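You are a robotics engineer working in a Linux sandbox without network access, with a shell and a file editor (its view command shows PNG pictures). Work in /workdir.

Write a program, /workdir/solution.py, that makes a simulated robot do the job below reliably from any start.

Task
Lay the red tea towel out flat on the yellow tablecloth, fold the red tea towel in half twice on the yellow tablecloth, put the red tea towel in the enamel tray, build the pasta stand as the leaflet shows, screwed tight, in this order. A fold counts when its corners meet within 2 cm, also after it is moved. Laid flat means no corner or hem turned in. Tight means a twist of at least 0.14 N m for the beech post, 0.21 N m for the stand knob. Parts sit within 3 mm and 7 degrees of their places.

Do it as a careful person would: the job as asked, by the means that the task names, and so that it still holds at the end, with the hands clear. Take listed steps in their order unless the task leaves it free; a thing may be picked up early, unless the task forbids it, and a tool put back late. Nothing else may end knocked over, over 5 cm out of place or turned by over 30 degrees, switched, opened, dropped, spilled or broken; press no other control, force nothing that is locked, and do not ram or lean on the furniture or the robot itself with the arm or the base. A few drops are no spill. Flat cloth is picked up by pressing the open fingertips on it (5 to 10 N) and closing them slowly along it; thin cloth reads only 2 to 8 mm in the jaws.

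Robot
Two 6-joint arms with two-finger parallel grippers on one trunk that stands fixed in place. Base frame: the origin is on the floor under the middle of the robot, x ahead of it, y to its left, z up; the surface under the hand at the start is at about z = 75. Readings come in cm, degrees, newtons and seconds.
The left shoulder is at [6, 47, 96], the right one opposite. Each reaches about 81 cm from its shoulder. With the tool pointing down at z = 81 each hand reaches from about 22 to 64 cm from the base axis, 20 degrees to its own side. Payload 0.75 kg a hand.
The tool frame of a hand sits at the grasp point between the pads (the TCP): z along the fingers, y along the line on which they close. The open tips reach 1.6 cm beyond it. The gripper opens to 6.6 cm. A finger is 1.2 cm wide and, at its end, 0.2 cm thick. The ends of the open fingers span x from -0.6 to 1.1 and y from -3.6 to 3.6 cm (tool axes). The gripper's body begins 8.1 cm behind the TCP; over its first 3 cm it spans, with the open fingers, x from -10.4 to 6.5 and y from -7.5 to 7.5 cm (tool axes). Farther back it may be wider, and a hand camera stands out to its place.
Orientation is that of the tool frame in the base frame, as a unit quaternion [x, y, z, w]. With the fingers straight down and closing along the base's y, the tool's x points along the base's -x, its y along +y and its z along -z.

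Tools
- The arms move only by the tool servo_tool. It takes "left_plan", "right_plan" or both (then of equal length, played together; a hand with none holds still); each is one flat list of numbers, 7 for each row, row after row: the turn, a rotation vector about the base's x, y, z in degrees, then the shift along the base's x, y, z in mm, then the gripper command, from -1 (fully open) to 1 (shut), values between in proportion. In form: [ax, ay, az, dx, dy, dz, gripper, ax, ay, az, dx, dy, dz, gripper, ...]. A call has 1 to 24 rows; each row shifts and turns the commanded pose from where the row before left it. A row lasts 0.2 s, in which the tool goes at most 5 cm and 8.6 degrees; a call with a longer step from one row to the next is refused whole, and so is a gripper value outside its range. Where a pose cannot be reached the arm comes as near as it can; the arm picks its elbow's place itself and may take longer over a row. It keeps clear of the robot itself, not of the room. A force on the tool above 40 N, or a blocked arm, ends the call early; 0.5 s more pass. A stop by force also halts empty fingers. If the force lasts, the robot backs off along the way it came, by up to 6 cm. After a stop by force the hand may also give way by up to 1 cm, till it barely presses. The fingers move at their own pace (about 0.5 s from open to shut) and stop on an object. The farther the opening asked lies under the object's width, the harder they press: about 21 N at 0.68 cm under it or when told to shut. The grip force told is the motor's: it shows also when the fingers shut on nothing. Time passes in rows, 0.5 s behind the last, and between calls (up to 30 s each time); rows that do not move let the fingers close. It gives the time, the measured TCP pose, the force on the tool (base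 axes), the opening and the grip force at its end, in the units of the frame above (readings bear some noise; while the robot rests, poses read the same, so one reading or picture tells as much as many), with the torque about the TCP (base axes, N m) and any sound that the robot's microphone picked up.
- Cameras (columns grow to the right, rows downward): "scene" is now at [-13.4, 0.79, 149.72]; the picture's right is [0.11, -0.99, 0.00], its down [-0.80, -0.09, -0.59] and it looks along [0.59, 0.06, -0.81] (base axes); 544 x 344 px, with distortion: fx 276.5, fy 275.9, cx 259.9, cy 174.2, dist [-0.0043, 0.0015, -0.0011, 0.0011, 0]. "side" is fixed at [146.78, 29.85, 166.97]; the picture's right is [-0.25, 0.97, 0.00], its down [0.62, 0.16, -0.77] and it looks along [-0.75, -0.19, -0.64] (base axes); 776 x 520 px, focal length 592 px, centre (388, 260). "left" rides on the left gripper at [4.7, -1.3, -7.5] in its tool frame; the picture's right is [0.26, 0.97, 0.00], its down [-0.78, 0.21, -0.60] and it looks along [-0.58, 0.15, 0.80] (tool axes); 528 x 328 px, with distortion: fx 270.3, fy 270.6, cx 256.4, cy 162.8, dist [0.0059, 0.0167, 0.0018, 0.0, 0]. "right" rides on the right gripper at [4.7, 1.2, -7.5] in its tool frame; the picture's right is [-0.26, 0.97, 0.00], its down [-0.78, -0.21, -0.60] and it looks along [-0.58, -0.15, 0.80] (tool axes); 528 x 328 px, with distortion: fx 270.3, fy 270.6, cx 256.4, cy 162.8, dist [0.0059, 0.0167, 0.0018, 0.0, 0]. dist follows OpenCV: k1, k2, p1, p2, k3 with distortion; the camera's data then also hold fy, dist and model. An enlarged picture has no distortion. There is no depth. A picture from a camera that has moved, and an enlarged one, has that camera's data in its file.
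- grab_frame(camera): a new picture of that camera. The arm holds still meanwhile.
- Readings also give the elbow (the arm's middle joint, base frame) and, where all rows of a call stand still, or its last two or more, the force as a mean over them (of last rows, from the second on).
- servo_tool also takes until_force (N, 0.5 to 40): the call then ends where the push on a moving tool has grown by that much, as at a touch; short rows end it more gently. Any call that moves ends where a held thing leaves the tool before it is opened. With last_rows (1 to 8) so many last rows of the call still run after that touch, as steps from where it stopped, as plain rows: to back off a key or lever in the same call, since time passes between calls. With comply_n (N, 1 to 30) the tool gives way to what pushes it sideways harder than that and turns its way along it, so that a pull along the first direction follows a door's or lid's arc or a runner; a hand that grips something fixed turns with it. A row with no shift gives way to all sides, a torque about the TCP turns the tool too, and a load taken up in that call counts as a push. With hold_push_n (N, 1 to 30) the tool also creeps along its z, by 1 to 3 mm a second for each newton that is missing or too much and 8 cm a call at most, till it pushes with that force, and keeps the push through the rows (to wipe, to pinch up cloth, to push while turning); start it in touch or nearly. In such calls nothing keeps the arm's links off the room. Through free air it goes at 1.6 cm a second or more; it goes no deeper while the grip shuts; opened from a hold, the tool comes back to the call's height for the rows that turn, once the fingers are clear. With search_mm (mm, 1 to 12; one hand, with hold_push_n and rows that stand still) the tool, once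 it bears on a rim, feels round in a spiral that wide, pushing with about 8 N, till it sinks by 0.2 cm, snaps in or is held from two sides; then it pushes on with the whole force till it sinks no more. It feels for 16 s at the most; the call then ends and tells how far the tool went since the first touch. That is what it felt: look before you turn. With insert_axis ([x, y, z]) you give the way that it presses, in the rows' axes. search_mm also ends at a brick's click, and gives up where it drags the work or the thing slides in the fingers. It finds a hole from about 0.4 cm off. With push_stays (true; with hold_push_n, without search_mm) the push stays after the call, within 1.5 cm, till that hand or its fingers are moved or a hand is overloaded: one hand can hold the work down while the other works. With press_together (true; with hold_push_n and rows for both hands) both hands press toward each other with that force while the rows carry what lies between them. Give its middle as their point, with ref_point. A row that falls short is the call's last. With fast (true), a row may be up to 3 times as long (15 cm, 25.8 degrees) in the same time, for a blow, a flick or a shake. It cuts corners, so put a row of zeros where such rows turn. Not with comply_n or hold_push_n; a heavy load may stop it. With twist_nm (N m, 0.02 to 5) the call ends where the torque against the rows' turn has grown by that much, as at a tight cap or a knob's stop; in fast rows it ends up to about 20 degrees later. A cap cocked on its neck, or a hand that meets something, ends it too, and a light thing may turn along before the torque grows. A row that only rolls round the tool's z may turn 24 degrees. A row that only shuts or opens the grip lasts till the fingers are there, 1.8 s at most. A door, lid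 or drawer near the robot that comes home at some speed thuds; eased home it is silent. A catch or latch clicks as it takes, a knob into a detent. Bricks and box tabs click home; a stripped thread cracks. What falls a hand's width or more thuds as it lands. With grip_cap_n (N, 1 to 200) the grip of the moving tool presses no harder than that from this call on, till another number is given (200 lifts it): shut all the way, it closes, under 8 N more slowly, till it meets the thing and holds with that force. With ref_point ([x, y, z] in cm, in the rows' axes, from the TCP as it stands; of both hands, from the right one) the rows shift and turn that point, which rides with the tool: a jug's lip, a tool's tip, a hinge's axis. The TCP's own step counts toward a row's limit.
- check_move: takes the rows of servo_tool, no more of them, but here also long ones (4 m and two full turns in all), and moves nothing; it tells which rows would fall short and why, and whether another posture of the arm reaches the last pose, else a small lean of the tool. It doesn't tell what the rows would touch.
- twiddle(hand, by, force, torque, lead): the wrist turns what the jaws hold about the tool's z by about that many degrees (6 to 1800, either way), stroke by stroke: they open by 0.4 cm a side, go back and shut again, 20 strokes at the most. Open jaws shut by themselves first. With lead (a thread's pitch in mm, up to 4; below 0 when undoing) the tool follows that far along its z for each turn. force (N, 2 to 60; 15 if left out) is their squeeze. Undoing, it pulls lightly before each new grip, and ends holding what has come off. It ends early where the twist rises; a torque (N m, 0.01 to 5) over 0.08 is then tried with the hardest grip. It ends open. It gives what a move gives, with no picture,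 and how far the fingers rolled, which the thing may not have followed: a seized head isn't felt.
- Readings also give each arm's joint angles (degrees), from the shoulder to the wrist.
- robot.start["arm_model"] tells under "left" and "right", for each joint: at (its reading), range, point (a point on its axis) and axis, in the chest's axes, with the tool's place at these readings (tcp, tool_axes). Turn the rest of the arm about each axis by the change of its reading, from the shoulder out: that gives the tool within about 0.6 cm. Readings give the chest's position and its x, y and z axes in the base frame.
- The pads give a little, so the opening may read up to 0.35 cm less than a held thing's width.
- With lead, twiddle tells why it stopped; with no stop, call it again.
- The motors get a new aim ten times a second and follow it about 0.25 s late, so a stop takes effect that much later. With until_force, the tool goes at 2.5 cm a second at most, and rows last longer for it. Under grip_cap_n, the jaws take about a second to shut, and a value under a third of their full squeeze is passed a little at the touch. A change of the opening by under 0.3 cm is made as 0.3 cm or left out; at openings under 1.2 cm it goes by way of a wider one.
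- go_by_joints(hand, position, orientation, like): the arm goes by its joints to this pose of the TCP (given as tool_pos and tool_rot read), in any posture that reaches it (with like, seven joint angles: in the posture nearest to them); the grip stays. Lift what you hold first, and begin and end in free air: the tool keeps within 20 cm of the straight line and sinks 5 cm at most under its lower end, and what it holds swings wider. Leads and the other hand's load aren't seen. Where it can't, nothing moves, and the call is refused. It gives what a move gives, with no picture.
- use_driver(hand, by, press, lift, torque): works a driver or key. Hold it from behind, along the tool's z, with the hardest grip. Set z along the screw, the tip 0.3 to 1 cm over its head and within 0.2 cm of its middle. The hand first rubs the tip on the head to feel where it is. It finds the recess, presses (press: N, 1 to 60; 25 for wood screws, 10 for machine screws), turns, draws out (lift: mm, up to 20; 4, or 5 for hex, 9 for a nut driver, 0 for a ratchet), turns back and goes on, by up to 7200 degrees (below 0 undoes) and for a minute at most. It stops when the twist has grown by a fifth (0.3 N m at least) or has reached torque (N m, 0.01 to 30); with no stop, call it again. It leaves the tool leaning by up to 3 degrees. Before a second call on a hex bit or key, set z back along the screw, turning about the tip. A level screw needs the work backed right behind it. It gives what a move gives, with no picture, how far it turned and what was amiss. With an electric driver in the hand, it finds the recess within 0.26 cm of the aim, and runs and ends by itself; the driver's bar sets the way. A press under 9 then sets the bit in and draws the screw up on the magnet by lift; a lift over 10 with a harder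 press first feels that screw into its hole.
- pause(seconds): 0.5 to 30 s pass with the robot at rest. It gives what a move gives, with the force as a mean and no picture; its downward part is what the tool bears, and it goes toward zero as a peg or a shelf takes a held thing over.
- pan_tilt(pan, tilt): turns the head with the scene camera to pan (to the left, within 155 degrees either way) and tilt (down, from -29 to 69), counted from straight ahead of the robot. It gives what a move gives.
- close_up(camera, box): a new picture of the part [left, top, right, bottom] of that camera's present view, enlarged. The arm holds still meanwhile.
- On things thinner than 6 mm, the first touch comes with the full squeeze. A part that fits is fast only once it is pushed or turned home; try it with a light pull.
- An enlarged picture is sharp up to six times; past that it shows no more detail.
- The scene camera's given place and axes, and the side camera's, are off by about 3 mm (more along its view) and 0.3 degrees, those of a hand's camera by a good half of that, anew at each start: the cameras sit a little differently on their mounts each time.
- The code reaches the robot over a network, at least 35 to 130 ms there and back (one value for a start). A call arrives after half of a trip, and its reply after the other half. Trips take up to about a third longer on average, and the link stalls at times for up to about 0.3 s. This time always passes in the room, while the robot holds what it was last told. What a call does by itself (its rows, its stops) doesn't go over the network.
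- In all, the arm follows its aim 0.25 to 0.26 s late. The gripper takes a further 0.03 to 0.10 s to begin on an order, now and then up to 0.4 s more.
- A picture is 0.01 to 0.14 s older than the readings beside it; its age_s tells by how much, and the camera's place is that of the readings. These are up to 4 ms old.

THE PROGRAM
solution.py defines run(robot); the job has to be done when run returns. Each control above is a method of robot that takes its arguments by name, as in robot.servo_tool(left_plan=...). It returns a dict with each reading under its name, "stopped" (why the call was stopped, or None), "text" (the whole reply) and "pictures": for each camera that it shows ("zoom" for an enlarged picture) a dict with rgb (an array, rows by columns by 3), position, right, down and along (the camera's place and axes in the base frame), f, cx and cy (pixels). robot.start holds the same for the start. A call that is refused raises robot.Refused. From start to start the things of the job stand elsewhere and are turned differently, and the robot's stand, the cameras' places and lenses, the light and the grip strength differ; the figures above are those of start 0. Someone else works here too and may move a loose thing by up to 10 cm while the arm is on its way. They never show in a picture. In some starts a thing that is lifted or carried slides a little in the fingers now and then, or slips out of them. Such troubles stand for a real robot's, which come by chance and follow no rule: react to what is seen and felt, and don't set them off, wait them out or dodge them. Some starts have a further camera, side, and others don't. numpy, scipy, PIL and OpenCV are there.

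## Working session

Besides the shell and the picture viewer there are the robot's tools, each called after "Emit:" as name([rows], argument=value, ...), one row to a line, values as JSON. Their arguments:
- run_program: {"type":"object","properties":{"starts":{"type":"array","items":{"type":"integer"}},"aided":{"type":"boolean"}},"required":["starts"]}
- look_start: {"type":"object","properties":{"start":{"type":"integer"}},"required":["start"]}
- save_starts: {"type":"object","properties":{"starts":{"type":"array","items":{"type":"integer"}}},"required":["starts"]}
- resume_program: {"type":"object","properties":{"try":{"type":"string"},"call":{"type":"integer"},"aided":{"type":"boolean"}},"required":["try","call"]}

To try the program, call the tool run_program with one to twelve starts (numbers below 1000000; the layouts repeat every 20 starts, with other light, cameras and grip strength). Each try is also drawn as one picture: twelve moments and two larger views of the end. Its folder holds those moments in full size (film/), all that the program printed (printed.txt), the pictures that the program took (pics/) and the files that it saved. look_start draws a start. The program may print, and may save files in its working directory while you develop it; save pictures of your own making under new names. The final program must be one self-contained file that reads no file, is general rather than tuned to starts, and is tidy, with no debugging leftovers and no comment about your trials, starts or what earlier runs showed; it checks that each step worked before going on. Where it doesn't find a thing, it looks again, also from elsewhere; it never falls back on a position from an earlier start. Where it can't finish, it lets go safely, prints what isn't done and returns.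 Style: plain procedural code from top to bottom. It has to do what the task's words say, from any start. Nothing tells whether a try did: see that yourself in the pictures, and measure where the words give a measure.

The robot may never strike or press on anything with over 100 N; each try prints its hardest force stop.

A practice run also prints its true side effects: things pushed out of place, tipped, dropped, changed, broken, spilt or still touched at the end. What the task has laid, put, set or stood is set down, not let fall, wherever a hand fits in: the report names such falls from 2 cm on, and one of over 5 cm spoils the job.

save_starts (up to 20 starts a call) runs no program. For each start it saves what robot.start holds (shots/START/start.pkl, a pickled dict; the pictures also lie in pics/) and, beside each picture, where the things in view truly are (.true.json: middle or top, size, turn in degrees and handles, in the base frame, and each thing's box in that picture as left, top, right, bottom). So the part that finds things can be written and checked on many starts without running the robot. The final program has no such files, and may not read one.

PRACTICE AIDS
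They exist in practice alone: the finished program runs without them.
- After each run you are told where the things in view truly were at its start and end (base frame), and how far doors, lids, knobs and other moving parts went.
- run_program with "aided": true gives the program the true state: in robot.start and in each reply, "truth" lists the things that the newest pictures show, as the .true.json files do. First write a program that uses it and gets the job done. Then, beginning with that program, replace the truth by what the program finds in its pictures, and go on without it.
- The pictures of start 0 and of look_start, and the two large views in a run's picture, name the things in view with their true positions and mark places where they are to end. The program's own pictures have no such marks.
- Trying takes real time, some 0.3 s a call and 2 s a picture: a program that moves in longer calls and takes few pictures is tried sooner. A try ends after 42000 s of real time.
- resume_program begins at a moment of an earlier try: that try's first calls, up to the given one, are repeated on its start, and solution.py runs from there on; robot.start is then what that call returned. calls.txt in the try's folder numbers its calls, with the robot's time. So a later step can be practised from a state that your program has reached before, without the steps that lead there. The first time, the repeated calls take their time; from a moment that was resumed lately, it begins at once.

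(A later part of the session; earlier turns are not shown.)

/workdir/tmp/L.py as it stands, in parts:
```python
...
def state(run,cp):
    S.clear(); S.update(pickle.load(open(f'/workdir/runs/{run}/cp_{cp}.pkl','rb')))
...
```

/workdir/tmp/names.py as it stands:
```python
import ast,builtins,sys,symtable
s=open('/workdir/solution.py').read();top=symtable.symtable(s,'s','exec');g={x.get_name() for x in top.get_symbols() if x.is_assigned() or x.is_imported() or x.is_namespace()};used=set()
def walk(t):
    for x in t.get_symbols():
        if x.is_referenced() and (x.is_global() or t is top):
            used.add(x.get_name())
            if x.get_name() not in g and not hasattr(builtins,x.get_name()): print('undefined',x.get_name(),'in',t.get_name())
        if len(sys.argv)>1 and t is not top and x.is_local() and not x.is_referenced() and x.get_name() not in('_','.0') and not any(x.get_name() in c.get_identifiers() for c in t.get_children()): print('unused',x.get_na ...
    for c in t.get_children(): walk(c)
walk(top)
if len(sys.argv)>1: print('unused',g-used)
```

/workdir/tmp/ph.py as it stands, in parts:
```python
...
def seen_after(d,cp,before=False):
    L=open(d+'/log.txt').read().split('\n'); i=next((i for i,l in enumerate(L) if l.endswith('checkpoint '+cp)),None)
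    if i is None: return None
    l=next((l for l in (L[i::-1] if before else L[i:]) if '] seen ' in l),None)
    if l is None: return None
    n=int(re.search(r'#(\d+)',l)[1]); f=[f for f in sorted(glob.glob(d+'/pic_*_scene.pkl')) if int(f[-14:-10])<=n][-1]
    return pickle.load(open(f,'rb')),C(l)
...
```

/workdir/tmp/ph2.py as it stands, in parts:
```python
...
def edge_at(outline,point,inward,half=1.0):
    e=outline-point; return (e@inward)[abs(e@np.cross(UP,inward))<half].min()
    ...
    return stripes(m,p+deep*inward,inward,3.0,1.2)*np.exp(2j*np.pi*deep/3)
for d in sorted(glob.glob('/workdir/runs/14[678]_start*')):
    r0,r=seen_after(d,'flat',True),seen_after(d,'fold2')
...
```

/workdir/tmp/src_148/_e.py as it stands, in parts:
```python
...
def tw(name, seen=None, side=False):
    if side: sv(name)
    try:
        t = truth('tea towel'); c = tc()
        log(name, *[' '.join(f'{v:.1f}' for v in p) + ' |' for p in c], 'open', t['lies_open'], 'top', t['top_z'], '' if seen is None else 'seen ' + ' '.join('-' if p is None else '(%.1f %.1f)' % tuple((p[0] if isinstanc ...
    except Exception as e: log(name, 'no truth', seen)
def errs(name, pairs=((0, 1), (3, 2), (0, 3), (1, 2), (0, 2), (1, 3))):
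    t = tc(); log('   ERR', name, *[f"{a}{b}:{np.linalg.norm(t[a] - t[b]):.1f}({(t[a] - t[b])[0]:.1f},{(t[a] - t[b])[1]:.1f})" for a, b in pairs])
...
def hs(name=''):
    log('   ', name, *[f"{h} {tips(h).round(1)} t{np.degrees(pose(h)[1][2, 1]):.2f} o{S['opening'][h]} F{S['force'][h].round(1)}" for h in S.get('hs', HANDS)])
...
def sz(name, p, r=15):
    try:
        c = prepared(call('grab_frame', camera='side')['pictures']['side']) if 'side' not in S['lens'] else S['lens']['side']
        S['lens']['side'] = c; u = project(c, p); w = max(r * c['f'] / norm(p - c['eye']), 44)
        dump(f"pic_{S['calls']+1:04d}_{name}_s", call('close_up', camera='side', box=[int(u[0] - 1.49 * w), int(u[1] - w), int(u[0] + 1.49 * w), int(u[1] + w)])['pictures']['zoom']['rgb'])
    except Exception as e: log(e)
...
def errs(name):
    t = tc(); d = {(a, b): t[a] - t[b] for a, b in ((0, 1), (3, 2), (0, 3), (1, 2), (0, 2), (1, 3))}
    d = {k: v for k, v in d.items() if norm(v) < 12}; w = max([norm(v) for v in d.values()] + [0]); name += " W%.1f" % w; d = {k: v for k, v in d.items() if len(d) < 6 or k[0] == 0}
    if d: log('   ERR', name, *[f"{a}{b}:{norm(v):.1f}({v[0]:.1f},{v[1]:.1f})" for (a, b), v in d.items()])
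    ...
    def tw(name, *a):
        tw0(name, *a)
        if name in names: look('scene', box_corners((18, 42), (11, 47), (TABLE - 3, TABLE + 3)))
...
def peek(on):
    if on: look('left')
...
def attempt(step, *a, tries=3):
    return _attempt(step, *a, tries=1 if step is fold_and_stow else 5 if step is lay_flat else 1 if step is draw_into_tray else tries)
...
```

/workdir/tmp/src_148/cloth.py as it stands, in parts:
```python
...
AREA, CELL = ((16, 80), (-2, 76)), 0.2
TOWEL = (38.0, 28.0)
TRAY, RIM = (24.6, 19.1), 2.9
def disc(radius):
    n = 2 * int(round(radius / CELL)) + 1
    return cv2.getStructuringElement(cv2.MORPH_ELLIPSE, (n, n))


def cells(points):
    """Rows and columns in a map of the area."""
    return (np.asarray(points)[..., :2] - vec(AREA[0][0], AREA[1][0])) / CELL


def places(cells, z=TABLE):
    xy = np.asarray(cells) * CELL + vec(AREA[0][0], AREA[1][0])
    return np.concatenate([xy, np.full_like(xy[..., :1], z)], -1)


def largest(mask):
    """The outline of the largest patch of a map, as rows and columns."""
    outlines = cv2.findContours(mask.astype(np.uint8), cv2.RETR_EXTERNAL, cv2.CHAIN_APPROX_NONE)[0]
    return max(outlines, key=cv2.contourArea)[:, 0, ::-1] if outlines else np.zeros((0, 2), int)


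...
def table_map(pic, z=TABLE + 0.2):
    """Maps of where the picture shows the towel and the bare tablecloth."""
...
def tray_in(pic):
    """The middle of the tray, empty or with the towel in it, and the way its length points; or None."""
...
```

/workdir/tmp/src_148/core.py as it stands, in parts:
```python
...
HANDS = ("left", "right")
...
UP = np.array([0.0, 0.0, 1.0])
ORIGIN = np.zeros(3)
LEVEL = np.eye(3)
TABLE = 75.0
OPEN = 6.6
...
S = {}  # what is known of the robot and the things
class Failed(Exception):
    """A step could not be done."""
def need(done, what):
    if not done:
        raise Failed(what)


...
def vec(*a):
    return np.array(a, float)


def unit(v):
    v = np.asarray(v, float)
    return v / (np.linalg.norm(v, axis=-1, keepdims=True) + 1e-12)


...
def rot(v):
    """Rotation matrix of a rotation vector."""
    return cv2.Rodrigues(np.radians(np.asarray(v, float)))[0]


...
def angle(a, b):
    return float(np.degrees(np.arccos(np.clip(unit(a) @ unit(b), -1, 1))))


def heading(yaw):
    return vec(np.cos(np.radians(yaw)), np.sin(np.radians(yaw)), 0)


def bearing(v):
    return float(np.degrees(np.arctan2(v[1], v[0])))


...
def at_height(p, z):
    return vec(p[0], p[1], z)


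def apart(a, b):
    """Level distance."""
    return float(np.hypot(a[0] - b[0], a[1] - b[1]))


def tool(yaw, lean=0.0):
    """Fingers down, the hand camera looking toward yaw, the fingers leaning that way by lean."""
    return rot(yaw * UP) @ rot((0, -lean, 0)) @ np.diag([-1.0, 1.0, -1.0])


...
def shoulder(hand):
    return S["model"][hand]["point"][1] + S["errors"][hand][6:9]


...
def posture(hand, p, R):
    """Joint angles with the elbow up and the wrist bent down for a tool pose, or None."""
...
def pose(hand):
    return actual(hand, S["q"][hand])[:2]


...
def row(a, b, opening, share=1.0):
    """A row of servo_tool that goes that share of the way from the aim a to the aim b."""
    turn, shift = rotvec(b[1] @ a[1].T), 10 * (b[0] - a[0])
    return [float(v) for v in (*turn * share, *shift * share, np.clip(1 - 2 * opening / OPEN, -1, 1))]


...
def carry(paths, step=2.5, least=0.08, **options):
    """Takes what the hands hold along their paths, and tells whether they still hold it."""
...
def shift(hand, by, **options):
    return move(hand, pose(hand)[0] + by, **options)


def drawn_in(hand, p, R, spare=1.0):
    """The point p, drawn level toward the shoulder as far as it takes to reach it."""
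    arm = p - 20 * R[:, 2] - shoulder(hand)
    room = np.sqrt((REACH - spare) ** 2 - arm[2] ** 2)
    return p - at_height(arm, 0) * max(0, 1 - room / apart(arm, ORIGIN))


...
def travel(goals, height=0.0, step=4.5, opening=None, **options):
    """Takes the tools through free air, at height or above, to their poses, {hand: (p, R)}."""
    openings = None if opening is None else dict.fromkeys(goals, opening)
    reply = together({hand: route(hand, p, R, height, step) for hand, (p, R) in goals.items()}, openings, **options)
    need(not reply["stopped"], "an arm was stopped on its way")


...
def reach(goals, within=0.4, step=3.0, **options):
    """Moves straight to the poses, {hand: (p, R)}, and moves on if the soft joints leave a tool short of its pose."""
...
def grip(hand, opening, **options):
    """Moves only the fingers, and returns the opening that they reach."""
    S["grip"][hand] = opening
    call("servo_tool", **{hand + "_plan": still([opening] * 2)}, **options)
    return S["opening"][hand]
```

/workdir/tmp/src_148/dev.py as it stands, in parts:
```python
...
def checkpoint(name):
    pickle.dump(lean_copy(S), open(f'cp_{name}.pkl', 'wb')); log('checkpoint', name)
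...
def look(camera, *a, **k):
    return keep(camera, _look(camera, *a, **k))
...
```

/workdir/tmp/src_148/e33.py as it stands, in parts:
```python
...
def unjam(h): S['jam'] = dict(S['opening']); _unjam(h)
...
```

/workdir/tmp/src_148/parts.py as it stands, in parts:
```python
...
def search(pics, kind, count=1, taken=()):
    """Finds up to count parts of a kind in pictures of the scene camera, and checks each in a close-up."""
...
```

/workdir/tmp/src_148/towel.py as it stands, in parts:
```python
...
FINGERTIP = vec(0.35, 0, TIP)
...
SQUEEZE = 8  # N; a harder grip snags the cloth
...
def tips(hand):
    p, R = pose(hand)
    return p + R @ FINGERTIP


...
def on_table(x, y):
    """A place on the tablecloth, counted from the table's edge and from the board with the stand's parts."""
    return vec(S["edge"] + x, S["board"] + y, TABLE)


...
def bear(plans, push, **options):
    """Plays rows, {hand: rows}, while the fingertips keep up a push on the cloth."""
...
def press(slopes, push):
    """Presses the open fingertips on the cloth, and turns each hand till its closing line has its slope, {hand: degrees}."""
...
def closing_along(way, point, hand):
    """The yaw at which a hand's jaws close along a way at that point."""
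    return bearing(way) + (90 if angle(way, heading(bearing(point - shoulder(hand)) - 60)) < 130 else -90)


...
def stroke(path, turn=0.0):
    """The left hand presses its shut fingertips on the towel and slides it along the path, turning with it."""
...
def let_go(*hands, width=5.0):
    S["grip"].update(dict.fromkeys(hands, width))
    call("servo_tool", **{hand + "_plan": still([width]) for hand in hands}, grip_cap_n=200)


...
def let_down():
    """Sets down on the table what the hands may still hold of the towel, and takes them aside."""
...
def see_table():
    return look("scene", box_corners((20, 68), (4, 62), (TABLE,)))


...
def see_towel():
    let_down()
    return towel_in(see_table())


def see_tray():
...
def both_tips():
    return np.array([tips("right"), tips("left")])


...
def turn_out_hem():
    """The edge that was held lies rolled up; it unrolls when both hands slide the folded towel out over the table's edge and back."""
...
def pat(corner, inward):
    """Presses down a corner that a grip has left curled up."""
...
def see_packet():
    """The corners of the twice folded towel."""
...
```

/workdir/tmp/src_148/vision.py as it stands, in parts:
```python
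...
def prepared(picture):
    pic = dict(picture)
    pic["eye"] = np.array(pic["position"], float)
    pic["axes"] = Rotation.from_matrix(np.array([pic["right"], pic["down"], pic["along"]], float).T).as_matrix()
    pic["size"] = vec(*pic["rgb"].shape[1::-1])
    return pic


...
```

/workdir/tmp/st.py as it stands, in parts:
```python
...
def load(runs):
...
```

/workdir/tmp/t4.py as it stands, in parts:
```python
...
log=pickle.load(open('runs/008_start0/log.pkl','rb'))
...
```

```bash
cd /workdir; cat tmp/dry.py tmp/d3.py tmp/L.py tmp/ed.py
```

```text
# dry run of solution.py against a kinematic stand-in (reach check only)
import sys,pickle,numpy as np,os
os.chdir('/tmp');ns={};exec(compile(open('/workdir/solution.py').read(),'s','exec'),ns)
st=pickle.load(open('/workdir/shots/0/start.pkl','rb'))
class R: start=st
ns['setup'](R);ns['mount_cameras'](st)
S=ns['S'];old=pickle.load(open('/workdir/runs/011_start0/cp_cal.pkl','rb'))
for k in ('errors','mount','parts'): S[k]=old[k]
VERB=1
def follow_(ways,openings=None,rest=1,free=True,**o):
    S['grip'].update(openings or {})
    for h,w in ways.items():
        w=np.array([S['q'][h],*w]);S['q'][h]=w[-1];S['aim'][h]=ns['forward'](h,w[-1])[1]
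        if len(w)>4 and VERB:print(sys._getframe(2).f_code.co_name,h,len(w),'maxstep',abs(np.diff(w,axis=0)).max().round(0),'lo',w.min(0).round(0),'hi',w.max(0).round(0),ns['tips'](h).round(1))
    return dict(stopped=None)
ns['follow']=follow_
for k in ('log','hs','sz','sv','tp','checkpoint','text','text2','bias'): ns[k]=lambda *a,**k:None
ns['look']=lambda *a,**k:dict(S['lens']['scene'])
for k in ('spot','see_held','gauge','spot_stand','seated'): ns[k]=lambda *a,**k:True
ns['fit_stand']=lambda *a,**k:(ns['foot'](),ns['stand_yaw'](),1)
def see_rods_():
    c=-np.ones(8);c[S['filled']]=1
    if 'right' not in S['held']: c[:]=np.where(c>0,1,0.01)
    return c,np.zeros(8)
ns['see_rods']=see_rods_
ns['building_site']=lambda:np.array([43,20.5,75.])
ns['call']=lambda *a,**k:dict(stopped=None)
def roll_(hand,by,*a,**k):
    S['q'][hand]=S['q'][hand]-np.r_[np.zeros(5),by];assert abs(S['q'][hand][5])<175,S['q'];print('roll',round(by),S['q'][hand][5].round());return by,'twist_nm' in k
ns['roll']=roll_
def wind_(hand,j): S['q'][hand]=np.r_[S['q'][hand][:5],j]
ns['wind_to']=wind_
def grip_(hand,o,**k):
    who=sys._getframe(1)
    if who.f_code.co_name=='regrip' and o==0: S['opening'][hand]=ns['WIDTH'][who.f_locals['name']]-.15
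    else: S['opening'][hand]=ns['WIDTH'][ns['kind_of'](S['held'][hand][0])]-.15 if hand in S['held'] and o==0 else max(o,3)
    return S['opening'][hand]
ns['grip']=grip_
globals().update(ns)
exec(open('/workdir/tmp/dry.py').read())
VERB=int(sys.argv[1]) if len(sys.argv)>1 else 0
H=(34,20,42,32,31,40,25,30); ROPE=(42,19,55,15,68,26,55,28); ROPE2=(26,14.5,45,14,68,26,45,28); TRI=(27,24,44,14,44,47,27,40); CR=(26,15,62,16,60,37,27,34); OV=(22,14,54,14,54,42,22,42); FL=(25.5,14.5,63,14.5,63,42.2,25.5,42.2)
seq=[H,ROPE,ROPE,ROPE2,TRI,OV,CR,CR,CR,OV,FL,FL,(22,14,35,14,35,42,22,42),(25,14,44,14,44,42,25,42),(25,14,44,14,44,42,25,42),
     (25.5,15,53,15,53,34,25.5,34),(22,13,31,13,31,32,22,32),(24.5,13,38.5,13,38.5,32,24.5,32)]; n=[0]
def pts(a): return np.c_[np.reshape(a,(-1,2)),np.full(len(a)//2,75.)]
def see_(pic):
    c=pts(seq[min(n[0],len(seq)-1)]); n[0]+=1; print('see',sys._getframe(2).f_code.co_name,c[:,:2].ravel()); return dict(pic=None,outline=np.vstack([np.linspace(a,b,80) for a,b in zip(c,np.roll(c,-1,0))]),corners=c,cut=0.2,middle=c.mean(0))
def close_(d,p,*a):
    for h in d:
        pp,RR=ns['pose'](h); ns['move'](h,pp+5.7*d[h]-0.6*ns['UP'],RR); S['opening'][h]=.3; S['grip'][h]=0
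no=lambda *a,**k:0
Z=np.zeros((320,390),bool); S['towel']=pts((1,2,3,4,5,9)); tray=[(np.array([40,48.,75]),10)]
_mt=ns['move_tray']; _lg=ns['let_go']
def lg(*h,**k):
    f=sys._getframe(1)
    if f.f_code.co_name=='move_tray': tray[0]=f.f_locals['goal']
    _lg(*h,**k)
T=Z.copy(); T[140:160,290:320]=1
ns.update(tw=no,towel_in=see_,errs=no,press=no,bear=no,close_along=close_,see_table=no,free_area=lambda m:(22.3,11.6),table_map=lambda p,z=0:dict(towel=T if z else Z,bare=Z),tray_in=lambda p:tray[0],let_go=lg,
  spread=lambda m:m-2.6,pattern_of=lambda t:[np.zeros(int(10*ns['sides_of'](t['corners'])[0]))]*5,top_check=no,overhang=lambda p,g:(pts((21.8,14.3,21.8,14.3+(27.5 if len(p[0])>330 else 19))),g),trailing=lambda l:np.array([l-3.2]*2),get_ready=lambda:ns['park'](),build_stand=no)
ns['setup']=no
ns['run'](R)
for hs_ in (['left'],['right'],['left','right']):
  for hh in (35,8):
    ns['travel']({h:ns['fingertips'](h,np.array([25,14+25*(h=='left'),75.]),hh,90) for h in hs_})
    for h in hs_: S['grip'][h]=0; S['opening'][h]=.3
    ns['let_down'](); print('let down',hs_)
import sys,pickle,glob,numpy as np,cv2
sys.path.append('/workdir/tmp'); import u
ns=u.lib('core','vision','parts','cloth','towel','stand'); ns['log']=lambda *a:None
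np.set_printoptions(precision=2,suppress=True,linewidth=200)
globals().update({k:v for k,v in ns.items() if not k.startswith('__')})
def state(run,cp):
    S.clear(); S.update(pickle.load(open(f'/workdir/runs/{run}/cp_{cp}.pkl','rb')))
def picture(run,name):
    return pickle.load(open(sorted(glob.glob(f'/workdir/runs/{run}/pic_{name}*.pkl'))[0],'rb'))
import re
class F:
    def __init__(s,p): s.p='/workdir/src/'+p+'.py'; s.s=open(s.p).read()
    def __enter__(s): return s
    def __exit__(s,t,*a):
        if t is None: open(s.p,'w').write(s.s)
    def rep(s,a,b):
        assert s.s.count(a)==1,(a,s.s.count(a)); s.s=s.s.replace(a,b)
    def fn(s,name,new):
        m=re.search(r'^def '+name+r'\(.*?(?=\n\n\n|\n?\Z)',s.s,re.S|re.M)
        s.s=s.s[:m.start()]+new.strip('\n')+s.s[m.end():] if new.strip() else s.s[:m.start()]+s.s[m.end()+3:]
```

```bash
cd /workdir
cat > tmp/e25a.py <<'E'
import sys; sys.path.append('tmp'); from ed import F
with F('cloth') as f:
    f.rep('AREA, CELL = ((16, 80), (-2, 76)), 0.2\nTOWEL = (38.0, 28.0)', 'AREA, CELL = ((16, 80), (-2, 84)), 0.2\nTOWEL, STRIPE = (38.0, 28.0), 3.0')
    f.rep('''    towel = np.zeros_like(red)
''', '''    towel = core = np.zeros_like(red)
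''')
    f.rep('''    """Maps of where the picture shows the towel and the bare tablecloth."""''', '''    """Maps of where the picture shows the towel, the part of it between its red stripes, and the bare tablecloth."""''')
    f.rep('return dict(towel=towel, red=red, bare=bare, shown=shown, rgb=rgb, tints=(redder, bluer, lighter))', 'return dict(towel=towel, checks=core, bare=bare, shown=shown, tints=(redder, bluer, lighter))')
    f.rep('''def free_area(m):''', '''def edge_at(outline, point, inward):
    """Where the line through point along inward enters the outline."""
    along = ((outline - point) @ inward)[abs((outline - point) @ np.cross(UP, inward)) < 0.8]
    need(len(along), "the towel's edge is not to be seen")
    return point + along.min() * inward


def stripes_at(m, edge, inward, deep):
    """How the towel's stripes lie that deep inside a point of its edge: a complex number that turns once as they shift inward by one."""
    off, red = places(np.argwhere(m["towel"]), edge[2]) - edge, m["tints"][0][m["towel"]]
    weights = np.exp(-np.sum((off - deep * inward) ** 2, 1) / 2.9)
    return np.average((red - np.average(red, weights=weights)) * np.exp(2j * np.pi * (off @ inward) / STRIPE), weights=weights)


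def stripes_along(towel, k):
    """The same for the whole edge of the flat towel that begins at its corner k."""
    a, b = towel["corners"][k:k + 2]
    inward = np.cross(UP, unit(b - a))
    return np.mean([stripes_at(towel["map"], edge_at(towel["outline"], point, inward), inward, 2) for point in np.linspace(a, b, 10)[1:-1]])


def free_area(m):''')
with F('towel') as f:
    f.rep('''BITE = {1: 4.7, 2: 3.9}
LEAD = {1: 0.0, 2: 0.4}
SPARE = {1: vec(0.85, 1.45), 2: vec(0.2, 0.2)}
ASKEW = -6
''', '''BITE = {1: 4.7, 2: 4.0}
LEAD = {1: 0.0, 2: 0.4}
SPARE = {1: vec(0.8, 1.1), 2: vec(0.15, 0.15)}
ASKEW = -6
OVERHANG = 5.5  # how far the folded towel's corners stand out over the table's side when they are taken
''')
    f.fn('edge_off', '''
def cloth_at(m, point):
    """The map of the towel round point; against the white tray only its red checks tell."""
    return m["checks" if point[2] > TABLE else "towel"]


def edge_off(hand, point, inward):
    """How much farther inward than point the hand's own camera shows the towel's edge."""
    shown = places(np.argwhere(cloth_at(table_map(look(hand), point[2] + 0.2), point))) - point
    along = (shown @ inward)[(abs(shown @ np.cross(UP, inward)) < 0.8) & (abs(shown @ inward) < 2.5)]
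    off = np.percentile(along, 3) - 0.15 if len(along) > 25 else 0.0
    log('edge off', hand, off, len(along))
    return off * (abs(off) < 1.6)
''')
    f.rep('''    shown = table_map(pic)["towel"].astype(np.uint8)
''', '''    m = table_map(pic)
    shown = m["towel"].astype(np.uint8)
''')
    f.rep('return dict(pic=pic, outline=outline', 'return dict(map=m, outline=outline')
    f.rep('''    """Both hands gather the near edge and lift it; the left end may be rolled in, and is taken gently, that far from its side."""''',
          '''    """Both hands gather the near edge and lift it; the left end may be rolled in, and is taken that far from its side."""''')
    f.rep('''u)), 1, ["left"])
    unjam(["right"])''', '''u)), 1, HANDS)
    unjam(HANDS)''')
    f.rep('''((39, 0, 25), (39, 9, 14), (33, 17, 6))])''', '''((39, -6.5, 31), (39, -6.5, 21), (39, 0, 13), (39, 9, 9), (33, 17, 6))], 1.8)''')
    f.rep('''    """Lays the towel down from its diagonal, which shows its other corners, and takes the one next to the right hand's."""''',
          '''    """Draws the towel up over the table's edge by its diagonal, which lays out its other corners, and takes the one next to the right hand's."""''')
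    f.rep('or six such shakes', 'or four such shakes')
    f.rep('% 7 * lies_along', '% 5 * lies_along')
    f.rep('4.2 if S["shakes"] in (3, 5) else 2.2', '4.2 if S["shakes"] == 3 else 2.2')
    f.rep('''    checkpoint('flat')
    return towel
''', '''    S["shakes"], S["stripes"] = 0, {fold: stripes_along(towel, fold) for fold in (1, 2)}
    checkpoint('flat')
''')
    f.rep('''    for point in pair:
        point += inward * (((towel["outline"] - point) @ inward)[abs((towel["outline"] - point) @ v) < 0.7].min() - 0.1)
''', '''    pair = np.array([edge_at(towel["outline"], point, inward) - 0.1 * inward for point in pair])
''')
    f.rep('''    radii = length / 2 - 6.5 + 1.5 * spare
    for _ in range(3):''', '''    radii = length / 2 - 5.85 + 0.6 * spare
    for _ in range(4):''')
    f.rep('''        if (abs(excess) < (0.7, 0.45)).all():
            break
        radii = np.clip(length / 2 - (both_tips() - pair) @ u + np.where(excess > 0, 1.7, 1.3) * excess,''', '''        excess = (excess + excess.mean()) / 2
        if (abs(excess) < (0.55, 0.4)).all():
            break
        radii = np.clip(length / 2 - (both_tips() - pair) @ u + 1.3 * excess,''')
    f.rep('def turn_out_hem():', 'def turn_out_hem(back):')
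    f.rep('for x in (1.3, 14.5):', 'for x in (1.3, back):')
    f.fn('even_up', '')
    f.rep('''0.5, -20, SPARE[1])
    turn_out_hem()''', '''0.5, -20, SPARE[1])
    attempt(turn_out_hem, 14.5)''')
    f.rep('''-0.2, 9, SPARE[2])
    turn_out_hem()''', '''0.2, 9, SPARE[2])
    attempt(turn_out_hem, 16.5)''')
    f.fn('pat_corners', '''
def from_above(point, yaw):
    """The maps of what the left hand's camera shows from straight over point, looking on toward yaw."""
    R = tool(yaw, -22)
    travel({"left": (point + 30 * UP - R @ S["mount"]["left"]["eye"], R)}, TABLE + 8, opening=OPEN, rest=3)
    return table_map(look("left"), point[2] + 0.3)


def overlap(corner, inward, beside, fold):
    """Looks at a corner of the folded towel; returns the corner, how far the top layer ends short of it, and how much more than half the length lies under that."""
    half, yaw = TOWEL[fold - 1] / 2, closing_along(inward, corner, "left")
    m = from_above(corner + 2 * beside + (half - 5) * inward - 7 * heading(yaw), yaw)
    outline = places(largest(cloth_at(m, corner)), corner[2])
    edge = edge_at(outline, edge_at(outline, corner + 3.5 * inward, beside) + 3 * beside, inward)
    over = apart(edge, edge_at(outline, edge, -inward)) - half
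    least = max(over - 0.5, -0.6)
    short = (np.angle(stripes_at(m, edge, inward, 4.2) / S["stripes"][fold]) / (2 * np.pi) * STRIPE - least) % STRIPE + least
    return edge - 3 * beside, short, over


def jog(edge, way, short):
    """One finger pins what shows beyond the top layer at that point of the edge, and the other draws the top layer up to it."""
    inset, wide, slope = max(0.25, short - 1.6), 5.0, 5
    by = min(short - inset + 0.7, 2.3)
    R = rot(slope * np.cross(way, UP)) @ tool(closing_along(way, edge, "left"))
    p = edge + (inset + wide / 2 + 0.15) * way - R @ FINGERTIP
    travel({"left": (p - 1.5 * way + 4.5 * UP, R)}, TABLE + 8, opening=wide)
    p = p + edge_off("left", edge, way) * way
    for height in (2.5, 0.6):
        reach({"left": (p + height * UP, R)}, 0.3, 1.5)
    hs('down')
    press({"left": slope * np.sign(R[:, 1] @ way)}, 6)
    hs('pressed'); peek(True)
    S["grip"]["left"] = wide - by
    bear({"left": sum((row((ORIGIN, LEVEL), (-by / 8 * way, LEVEL), wide - by * k / 4) for k in range(1, 5)), [])}, 6)
    peek(True)
    shift("left", 2.5 * UP + 0.6 * way, rest=0)


def even_up(k, crease, fold, floor=0.0):
    """Makes the layers meet at the towel's corner k, which lies across that fold from the corner crease; tells whether they do."""
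    corners = see_towel()["corners"] + floor * UP
    beside = unit(corners[crease - 2] - corners[k])
    inward = np.cross(beside, UP) * np.sign(np.cross(beside, UP) @ (corners[crease] - corners[k]))
    corner = overlap(corners[k], inward, beside, fold)[0]
    pat(corner, unit(inward + beside))
    for last in [False] * 4 + [True]:
        corner, short, over = overlap(corner, inward, beside, fold)
        if last or short < 1:
            return short < 1.3 + S["leeway"] and over < 0.7 + S["leeway"] / 2
        jog(corner + 4 * beside, unit(inward - 0.4 * (fold - 1) * beside), short)
''')
    f.fn('even_up_in_tray', '')
    f.fn('line_up_tray', '''
def see_side():
    return from_above(vec(S["edge"] + 9, shoulder("left")[1] + 18, TABLE), 90)


def slide_to_side():
    """Slides the folded towel to the table's left side, its four corners ahead, till they stand out over it."""
    bare = places(largest(cv2.morphologyEx(see_side()["bare"].astype(np.uint8), cv2.MORPH_OPEN, disc(1))))
    need(len(bare) and bare[:, 1].max() < AREA[1][1] - 1, "the table's side is not to be seen")
    S["side"], corners = np.percentile(bare[:, 1], 88), see_packet()
    log('side', S["side"])
    out = unit(corners[3] - corners[1])
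    start, end = corners[3] - (OVERHANG + 1.2) * out, vec(S["edge"] + 8.5, S["side"] - 1.2, TABLE)
    stroke([start, (start + end) / 2 + 1.0 * heading(0), end], 90 - bearing(out))


def overhang():
    """Corrects how far the towel's corners stand out over the table's side; returns where they can be taken."""
    for _ in range(4):
        outline = S["towel"] = places(largest(see_side()["towel"]))
        need(len(outline) > 100, "the towel is not at the table's side")
        tip = outline[outline[:, 1] > outline[:, 1].max() - 0.7].mean(0)
        inner = vec(tip[0], min(S["side"] - 1.2, tip[1] - 5), TABLE)
        a, b = (edge_at(outline, inner + 0.8 * heading(90), heading(yaw)) - 0.8 * heading(90) for yaw in (0, 180))
        inner = (4 * inner + a + b) / 6
        by = vec(S["edge"] + 9 - inner[0], S["side"] + OVERHANG - inner[1] - apart(a, b) / 2.1, 0)
        log('overhang', tip, inner, by); tw('side')
        if abs(by[0]) < 2.5 and abs(by[1]) < 1:
            return vec(inner[0], S["side"] + 1.6, TABLE - 0.6)
        inner[1] -= max(inner[1] + by[1] - S["side"] + 1.2, 0)
        stroke([inner, inner + by])
    raise Failed("the towel's corners do not stand out over the table's side")


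def take_stack():
    """The left hand takes the four corners by their faces, one finger under them, and lifts the towel till it hangs from them."""
    R = rot(75 * heading(AZIMUTH - 90)) @ tool(AZIMUTH + 90)
    point = overhang()
    travel({"left": (point - R @ (FINGERTIP + 7 * UP), R)}, TABLE + 16, opening=OPEN)
    hs('before'); sz('before', point, 12); peek(True)
    reach({"left": (point - R @ FINGERTIP, R)}, 0.3, 1.2)
    hs('round'); sz('round', point, 12); peek(True); tw('round')
    if grip("left", 0, grip_cap_n=SQUEEZE) < 0.15:
        let_go("left", width=OPEN)
        shift("left", -7 * R[:, 2])
        raise Failed("the hand did not get hold of the towel's corners")
    hs('clamped'); sz('clamped', point, 12); peek(True); errs('CLAMPED')
    path = [(point + vec(0, -back, up), rot((-dip, 0, 0)) @ R) for back, up, dip in ((0, 3, 10), (2, 9, DIP), (7, 25, DIP))]
    need(carry({"left": [(p - R @ FINGERTIP, R) for p, R in path]}, 1.5), "the towel slipped from the hand")
    hs('hangs'); sz('hangs', point + 10 * UP, 18); errs('HANGS'); tw('hangs')
''')
    f.fn('draw_into_tray', '''
def lay_in_tray():
    """Lifts the folded towel by its corners and lays it down trailing along the tray's diagonal."""
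    tray = see_tray()
    take_stack()
    middle, yaw = tray_in(see_table()) or tray
    log('tray', middle, yaw)
    held, R, back = tips("left"), pose("left")[1], heading(yaw + 36.5)
    start, end = at_height(middle + 13.5 * back, held[2]), middle - 7.6 * back + LOW * UP
    path = [(held + (start - held) * share, rot((yaw + 126.5) * share * UP) @ R) for share in (0.25, 0.5, 0.75, 1)]
    R = path[-1][1]
    for way in (path, [(at_height(start, TABLE + 21.5), R), ((start + end) / 2 - 1.5 * UP, R)], [(end, R)]):
        need(carry({"left": [(drawn_in("left", p - R @ FINGERTIP, R), R) for p, R in way]}, 1.2, rest=3), "the towel slipped from the hand")
        hs('carried'); sz('carried', middle + 8 * UP, 18); errs('CARRIED'); tw('carried')
    let_go("left", width=2.4)
    shift("left", -5 * R[:, 2], step=1.0)
    sz('in', middle, 13); errs('IN'); tw('in')


def in_tray():
    middle, yaw = see_tray()
    outline = places(largest(table_map(see_table(), TABLE + 1)["checks"]))
    log('in tray', abs((outline - middle) @ rot(yaw * UP)).max(0))
    return len(outline) and (abs((outline - middle) @ rot(yaw * UP))[:, :2] < vec(*TRAY) / 2 + 1.8).all()
''')
    f.rep('OVERHANG = 5.5', 'AZIMUTH, DIP, LOW = -62, 42, 1.8\nOVERHANG = 5.5')
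    f.fn('fold_and_stow', '''
def fold_and_stow():
    """Slides the tray aside to make room for the towel's steps, and back after them."""
    S["leeway"] = S.get("leeway", -0.1) + 0.1
    attempt(move_tray, (on_table(33.5, TOWEL[1] + 10.7 + TRAY[1] / 2), 0))
    attempt(lay_flat, tries=10)
    attempt(fold_once)
    checkpoint('fold1')
    attempt(turn_round)
    checkpoint('turned')
    need(attempt(even_up, 3, 0, 1) and attempt(even_up, 2, 1, 1), "the corners do not meet after the first fold")
    checkpoint('even1')
    attempt(fold_again)
    checkpoint('fold2')
    see_packet()
    need(attempt(even_up, 3, 2, 2), "the corners do not meet after the second fold")
    checkpoint('even2')
    attempt(slide_to_side)
    checkpoint('side')
    attempt(lay_in_tray)
    checkpoint('in')
    need(in_tray(), "the towel is not in the tray")
    attempt(move_tray, S["home"])
    need(attempt(even_up, 0, 3, 2, 0.4) and in_tray(), "the corners do not meet in the tray")
''')
    f.fn('tidy_towel', '''
def tidy_towel():
    let_down()
    S["edge"], S["board"] = free_area(table_map(see_table(), TABLE))
    log('edge', S["edge"], S["board"])
    try:
        attempt(fold_and_stow, tries=6)
    finally:
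        if "home" in S:
            attempt(move_tray, S["home"])
    checkpoint('towel'); errs('END')
''')
E
python3 tmp/e25a.py && python3 tmp/names.py u; cd tmp; cat > sd.py <<'E'
from L import *
state('148_start120','cal') if glob.glob('/workdir/runs/148_start120') else None
for k in range(20):
    st=pickle.load(open(f'/workdir/shots/{k}/start.pkl','rb')); pic=prepared(st['pictures']['scene']); pic['covers']=[]
    m=table_map(pic); r,b,l=m['tints']; (x0,y0),(x1,y1)=cells(((45,78),(70,83))).astype(int)
    print(k,[round(float(np.median(c[x0:x1,y0:y1])),2) for c in (r,b,l)],m['bare'][x0:x1,y0:y1].mean().round(2),end=' | ')
print()
for sg in (90,-90):
  for az in (-55,-62,-70):
    R=rot(75*heading(az-90))@tool(az+sg)
    for x in (29,31.3,33.8):
      pt=vec(x,77.2,74.4)
      print(sg,az,x,*[None if q is None else q.round(0) for q in (posture('left',pt-R@(FINGERTIP+d*UP)+h*UP,R) for d,h in ((0,0),(7,0),(7,15)))])
print(S['model']['left']['range'])
E
python3 sd.py
```

```text
unused base in posture
unused rest in follow
unused first in follow
unused leg in lines
unused done in carry
unused n in together
unused height in travel
unused step in travel
unused height in rise
unused step in rise
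unused choice in settle
unused within in reach
unused layers in slopes
unused reach in fit
unused opening in finger_bodies
unused side in finger_bodies
unused ys in box_corners
unused zs in box_corners
unused corners in seen_area
unused but in known_shapes
unused yellow in tints
unused outline in sharp_corners
unused yaw in rectangle
unused size in rectangle
unused gap in border
unused lead in close_along
unused openings in close_along
unused drift in close_along
unused most in unjam
unused exact in gather
unused yaw in rub
unused tilt in rub
unused hands in aside
unused by in let_down
unused steps in both
unused tilt in both
unused k in both
unused outline in near_corners
unused yaw in move_foot
unused R in lambda
undefined back in top
undefined p in top
undefined R in top
unused R in grasp
unused out in insert_rods
unused e in tw
unused t in errs
undefined overhang in top_check
unused t in errs
unused gentle in close2
unused openings in close2
unused t in errs
unused R in views
unused l in even_up_in_tray
unused k in even_up_in_tray
unused {'begin', 'fresh', 'film', 'traceback', 'text', 'run', 'close2', 'again', 'top_check'}
0 [-0.06, 0.25, -0.14] 0.0 | 1 [-0.09, 0.3, -0.05] 0.0 | 2 [-0.09, 0.28, -0.11] 0.0 | 3 [-0.08, 0.29, -0.08] 0.0 | 4 [-0.11, 0.29, -0.2] 0.0 | 5 [-0.09, 0.31, -0.0] 0.0 | 6 [-0.1, 0.35, 0.03] 0.0 | 7 [-0.1, 0.32, -0.05] 0.0 | 8 [-0.03, 0.18, -0.13] 0.0 | 9 [-0.09, 0.29, -0.08] 0.0 | 10 [-0.13, 0.41, 0.14] 0.0 | 11 [-0.08, 0.29, -0.12] 0.0 | 12 [-0.07, 0.26, -0.01] 0.0 | 13 [-0.09, 0.32, -0.03] 0.0 | 14 [-0.08, 0.3, -0.14] 0.0 | 15 [-0.09, 0.29, -0.06] 0.0 | 16 [-0.12, 0.34, -0.04] 0.0 | 17 [-0.11, 0.32, -0.0] 0.0 | 18 [-0.02, 0.04, -0.0] 0.64 | 19 [-0.09, 0.32, -0.02] 0.0 | 
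90 -55 29 [-77.  65.  77.  49. 100. -64.] None [-83.  49.  69.  51. 119. -49.]
90 -55 31.3 [-75.  65.  75.  52. 100. -62.] None [-80.  50.  68.  53. 118. -47.]
90 -55 33.8 [-72.  66.  73.  54.  99. -60.] None [-78.  51.  66.  56. 116. -44.]
90 -62 29 [-75.  67.  71.  46. 105. -64.] None None
90 -62 31.3 None None None
90 -62 33.8 None None [-75.  56.  55.  55. 123. -42.]
90 -70 29 None None None
90 -70 31.3 None None None
90 -70 33.8 None None None
-90 -55 29 [-78.  64.  79.  49. 100. 115.] None [-83.  48.  71.  50. 119. 130.]
-90 -55 31.3 [-75.  65.  77.  51.  99. 117.] None [-81.  49.  70.  53. 117. 132.]
-90 -55 33.8 [-72.  66.  75.  54.  99. 119.] None [-78.  50.  68.  55. 116. 135.]
-90 -62 29 [-76.  66.  73.  45. 105. 115.] None None
-90 -62 31.3 None None None
-90 -62 33.8 None None [-76.  55.  57.  54. 123. 137.]
-90 -70 29 None None None
-90 -70 31.3 None None None
-90 -70 33.8 None None None
[[-175.  175.]
 [-104.   70.]
 [   2.  178.]
 [-175.  175.]
 [-105.  126.]
 [-175.  175.]]
```

```bash
cd /workdir/tmp; cat > dr.py <<'E'
from L import *
import json,re
for k in (0,6,10,17,18,11):
    t=json.load(open(glob.glob(f'/workdir/shots/{k}/pics/*side.true.json')[0] if glob.glob(f'/workdir/shots/{k}/pics/*side.true.json') else glob.glob(f'/workdir/shots/{k}/pics/*scene.true.json')[0]))
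    t=t['things'] if isinstance(t,dict) else t
    print(k,[(o['name'],o.get('centre',o.get('top')),o.get('size'),o.get('turn')) for o in t if 'tablecloth' in o['name'] or 'tray' in o['name']])
P=[]
for d in sorted(glob.glob('/workdir/runs/14[678]_start*')):
    L=open(d+'/log.txt').read(); e=re.search(r'\] edge ([\d.]+) ',L)
    if not e: continue
    for l in L.split('\n'):
        if '] seen ' in l and 'no truth' not in l:
            c=np.array(l.split('] seen ')[1].split('open')[0].replace('|','').split(),float).reshape(4,3)
            for p in c:
                if p[0]<float(e[1])+0.3 and p[2]>67 and p[2]<75.5: P.append((float(e[1])-p[0],75.1-p[2]))
P=np.unique(np.round(P,1),axis=0)
for lo in np.arange(-.5,8,1): 
    s=P[(P[:,1]>=lo)&(P[:,1]<lo+1),0]; print(lo+.5,np.sort(s).round(1))
E
python3 dr.py
```

```text
0 [('yellow tablecloth', [58.6, 16.1, 75.0], [119.0, 72.0], None), ('towel tray', [39.6, 48.6, 75.4], [18.9, 24.4], None)]
6 [('yellow tablecloth', [58.6, 11.1, 75.0], [119.0, 72.0], None), ('towel tray', [41.5, 43.1, 75.4], [18.9, 24.4], None)]
10 [('yellow tablecloth', [58.6, 11.1, 75.0], [119.0, 72.0], None), ('towel tray', [41.8, 47.4, 75.4], [18.9, 24.4], None)]
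17 [('yellow tablecloth', [58.6, 11.1, 75.0], [119.0, 72.0], None), ('towel tray', [41.0, 42.7, 75.4], [18.9, 24.4], None)]
18 [('yellow tablecloth', [58.6, 21.1, 75.0], [119.0, 72.0], None), ('towel tray', [41.7, 56.5, 75.4], [18.9, 24.4], None)]
11 [('yellow tablecloth', [58.6, 16.1, 75.0], [119.0, 72.0], None), ('towel tray', [41.4, 50.8, 75.4], [18.9, 24.4], None)]
0.0 [-0.3 -0.2 -0.2 -0.2  0.   0.   0.1  0.1  0.2  0.2  0.3  0.3  0.4  0.4  0.5  0.5  0.7  0.7  0.7  0.7  0.8  0.8  0.9  0.9  1.   1.   1.1  1.2  1.2  1.2  1.3  1.5  1.5  1.6  1.7  1.8  1.9  1.9  2.6
  3.5]
1.0 [0.  0.3 0.8 0.8 0.9 0.9 1.  1.  1.1 1.2 1.2 1.3 1.3 1.3 1.3 1.4 1.6 1.6 1.6 1.7 1.7 1.8 1.9 2.  2.1 2.1 2.1 2.2 2.3 2.4 2.6 2.6 2.8 2.8 2.8 3.3]
2.0 [-0.1  0.   0.5  0.7  0.7  0.8  0.9  0.9  0.9  1.   1.   1.1  1.1  1.2  1.5  1.5  1.6  1.6  1.7  2.   2.   2.1  2.3  2.4  2.5  2.6  2.7  3.1]
3.0 [0.6 0.9 0.9 1.1 1.2 1.2 1.4 1.6 1.6 1.7 1.8 1.9 2.1 2.1 2.4 2.5 2.9]
4.0 [-0.2 -0.1 -0.1  0.   0.1  0.1  0.2  0.3  0.3  0.3  0.3  0.4  0.4  0.4  0.5  0.6  0.6  0.6  0.8  0.9  1.   1.   1.1  1.2  1.2  1.3  1.3  1.5  1.5  1.6  1.6  1.7  1.9  1.9  1.9  2.8  3.6]
5.0 [-0.1 -0.1  0.   0.   0.1  0.2  0.2  0.3  0.3  0.4  0.4  0.6  0.6  0.7  0.7  0.7  0.7  0.8  0.8  0.8  0.9  0.9  1.   1.1  1.2  1.2  1.4  1.5  1.5  1.5  1.6  1.6  1.7  1.7  1.8  1.9  1.9  1.9  1.9
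  2.   2.2  2.3  2.6  2.8]
6.0 [-0.1 -0.1  0.   0.1  0.1  0.1  0.1  0.2  0.3  0.3  0.3  0.3  0.3  0.4  0.4  0.4  0.5  0.5  0.5  0.5  0.6  0.7  0.7  0.7  0.8  0.8  0.8  0.9  0.9  1.   1.   1.   1.1  1.2  1.2  1.3  1.3  1.3  1.5
  1.6  1.7  1.8  2.   2.2  2.2  2.4  2.5  2.5  2.5]
7.0 [-0.2 -0.1 -0.1 -0.1 -0.1  0.   0.   0.   0.   0.   0.1  0.2  0.2  0.3  0.5  0.5  0.6  1.1  1.1  1.3  1.3  1.3  1.6  1.8  1.8  1.9  2.   2.5]
8.0 [-0.2 -0.1  0.   0.2  0.3  0.3  0.4  1.2  1.2  1.3  1.4  1.7  1.8  1.9  2.9]
```

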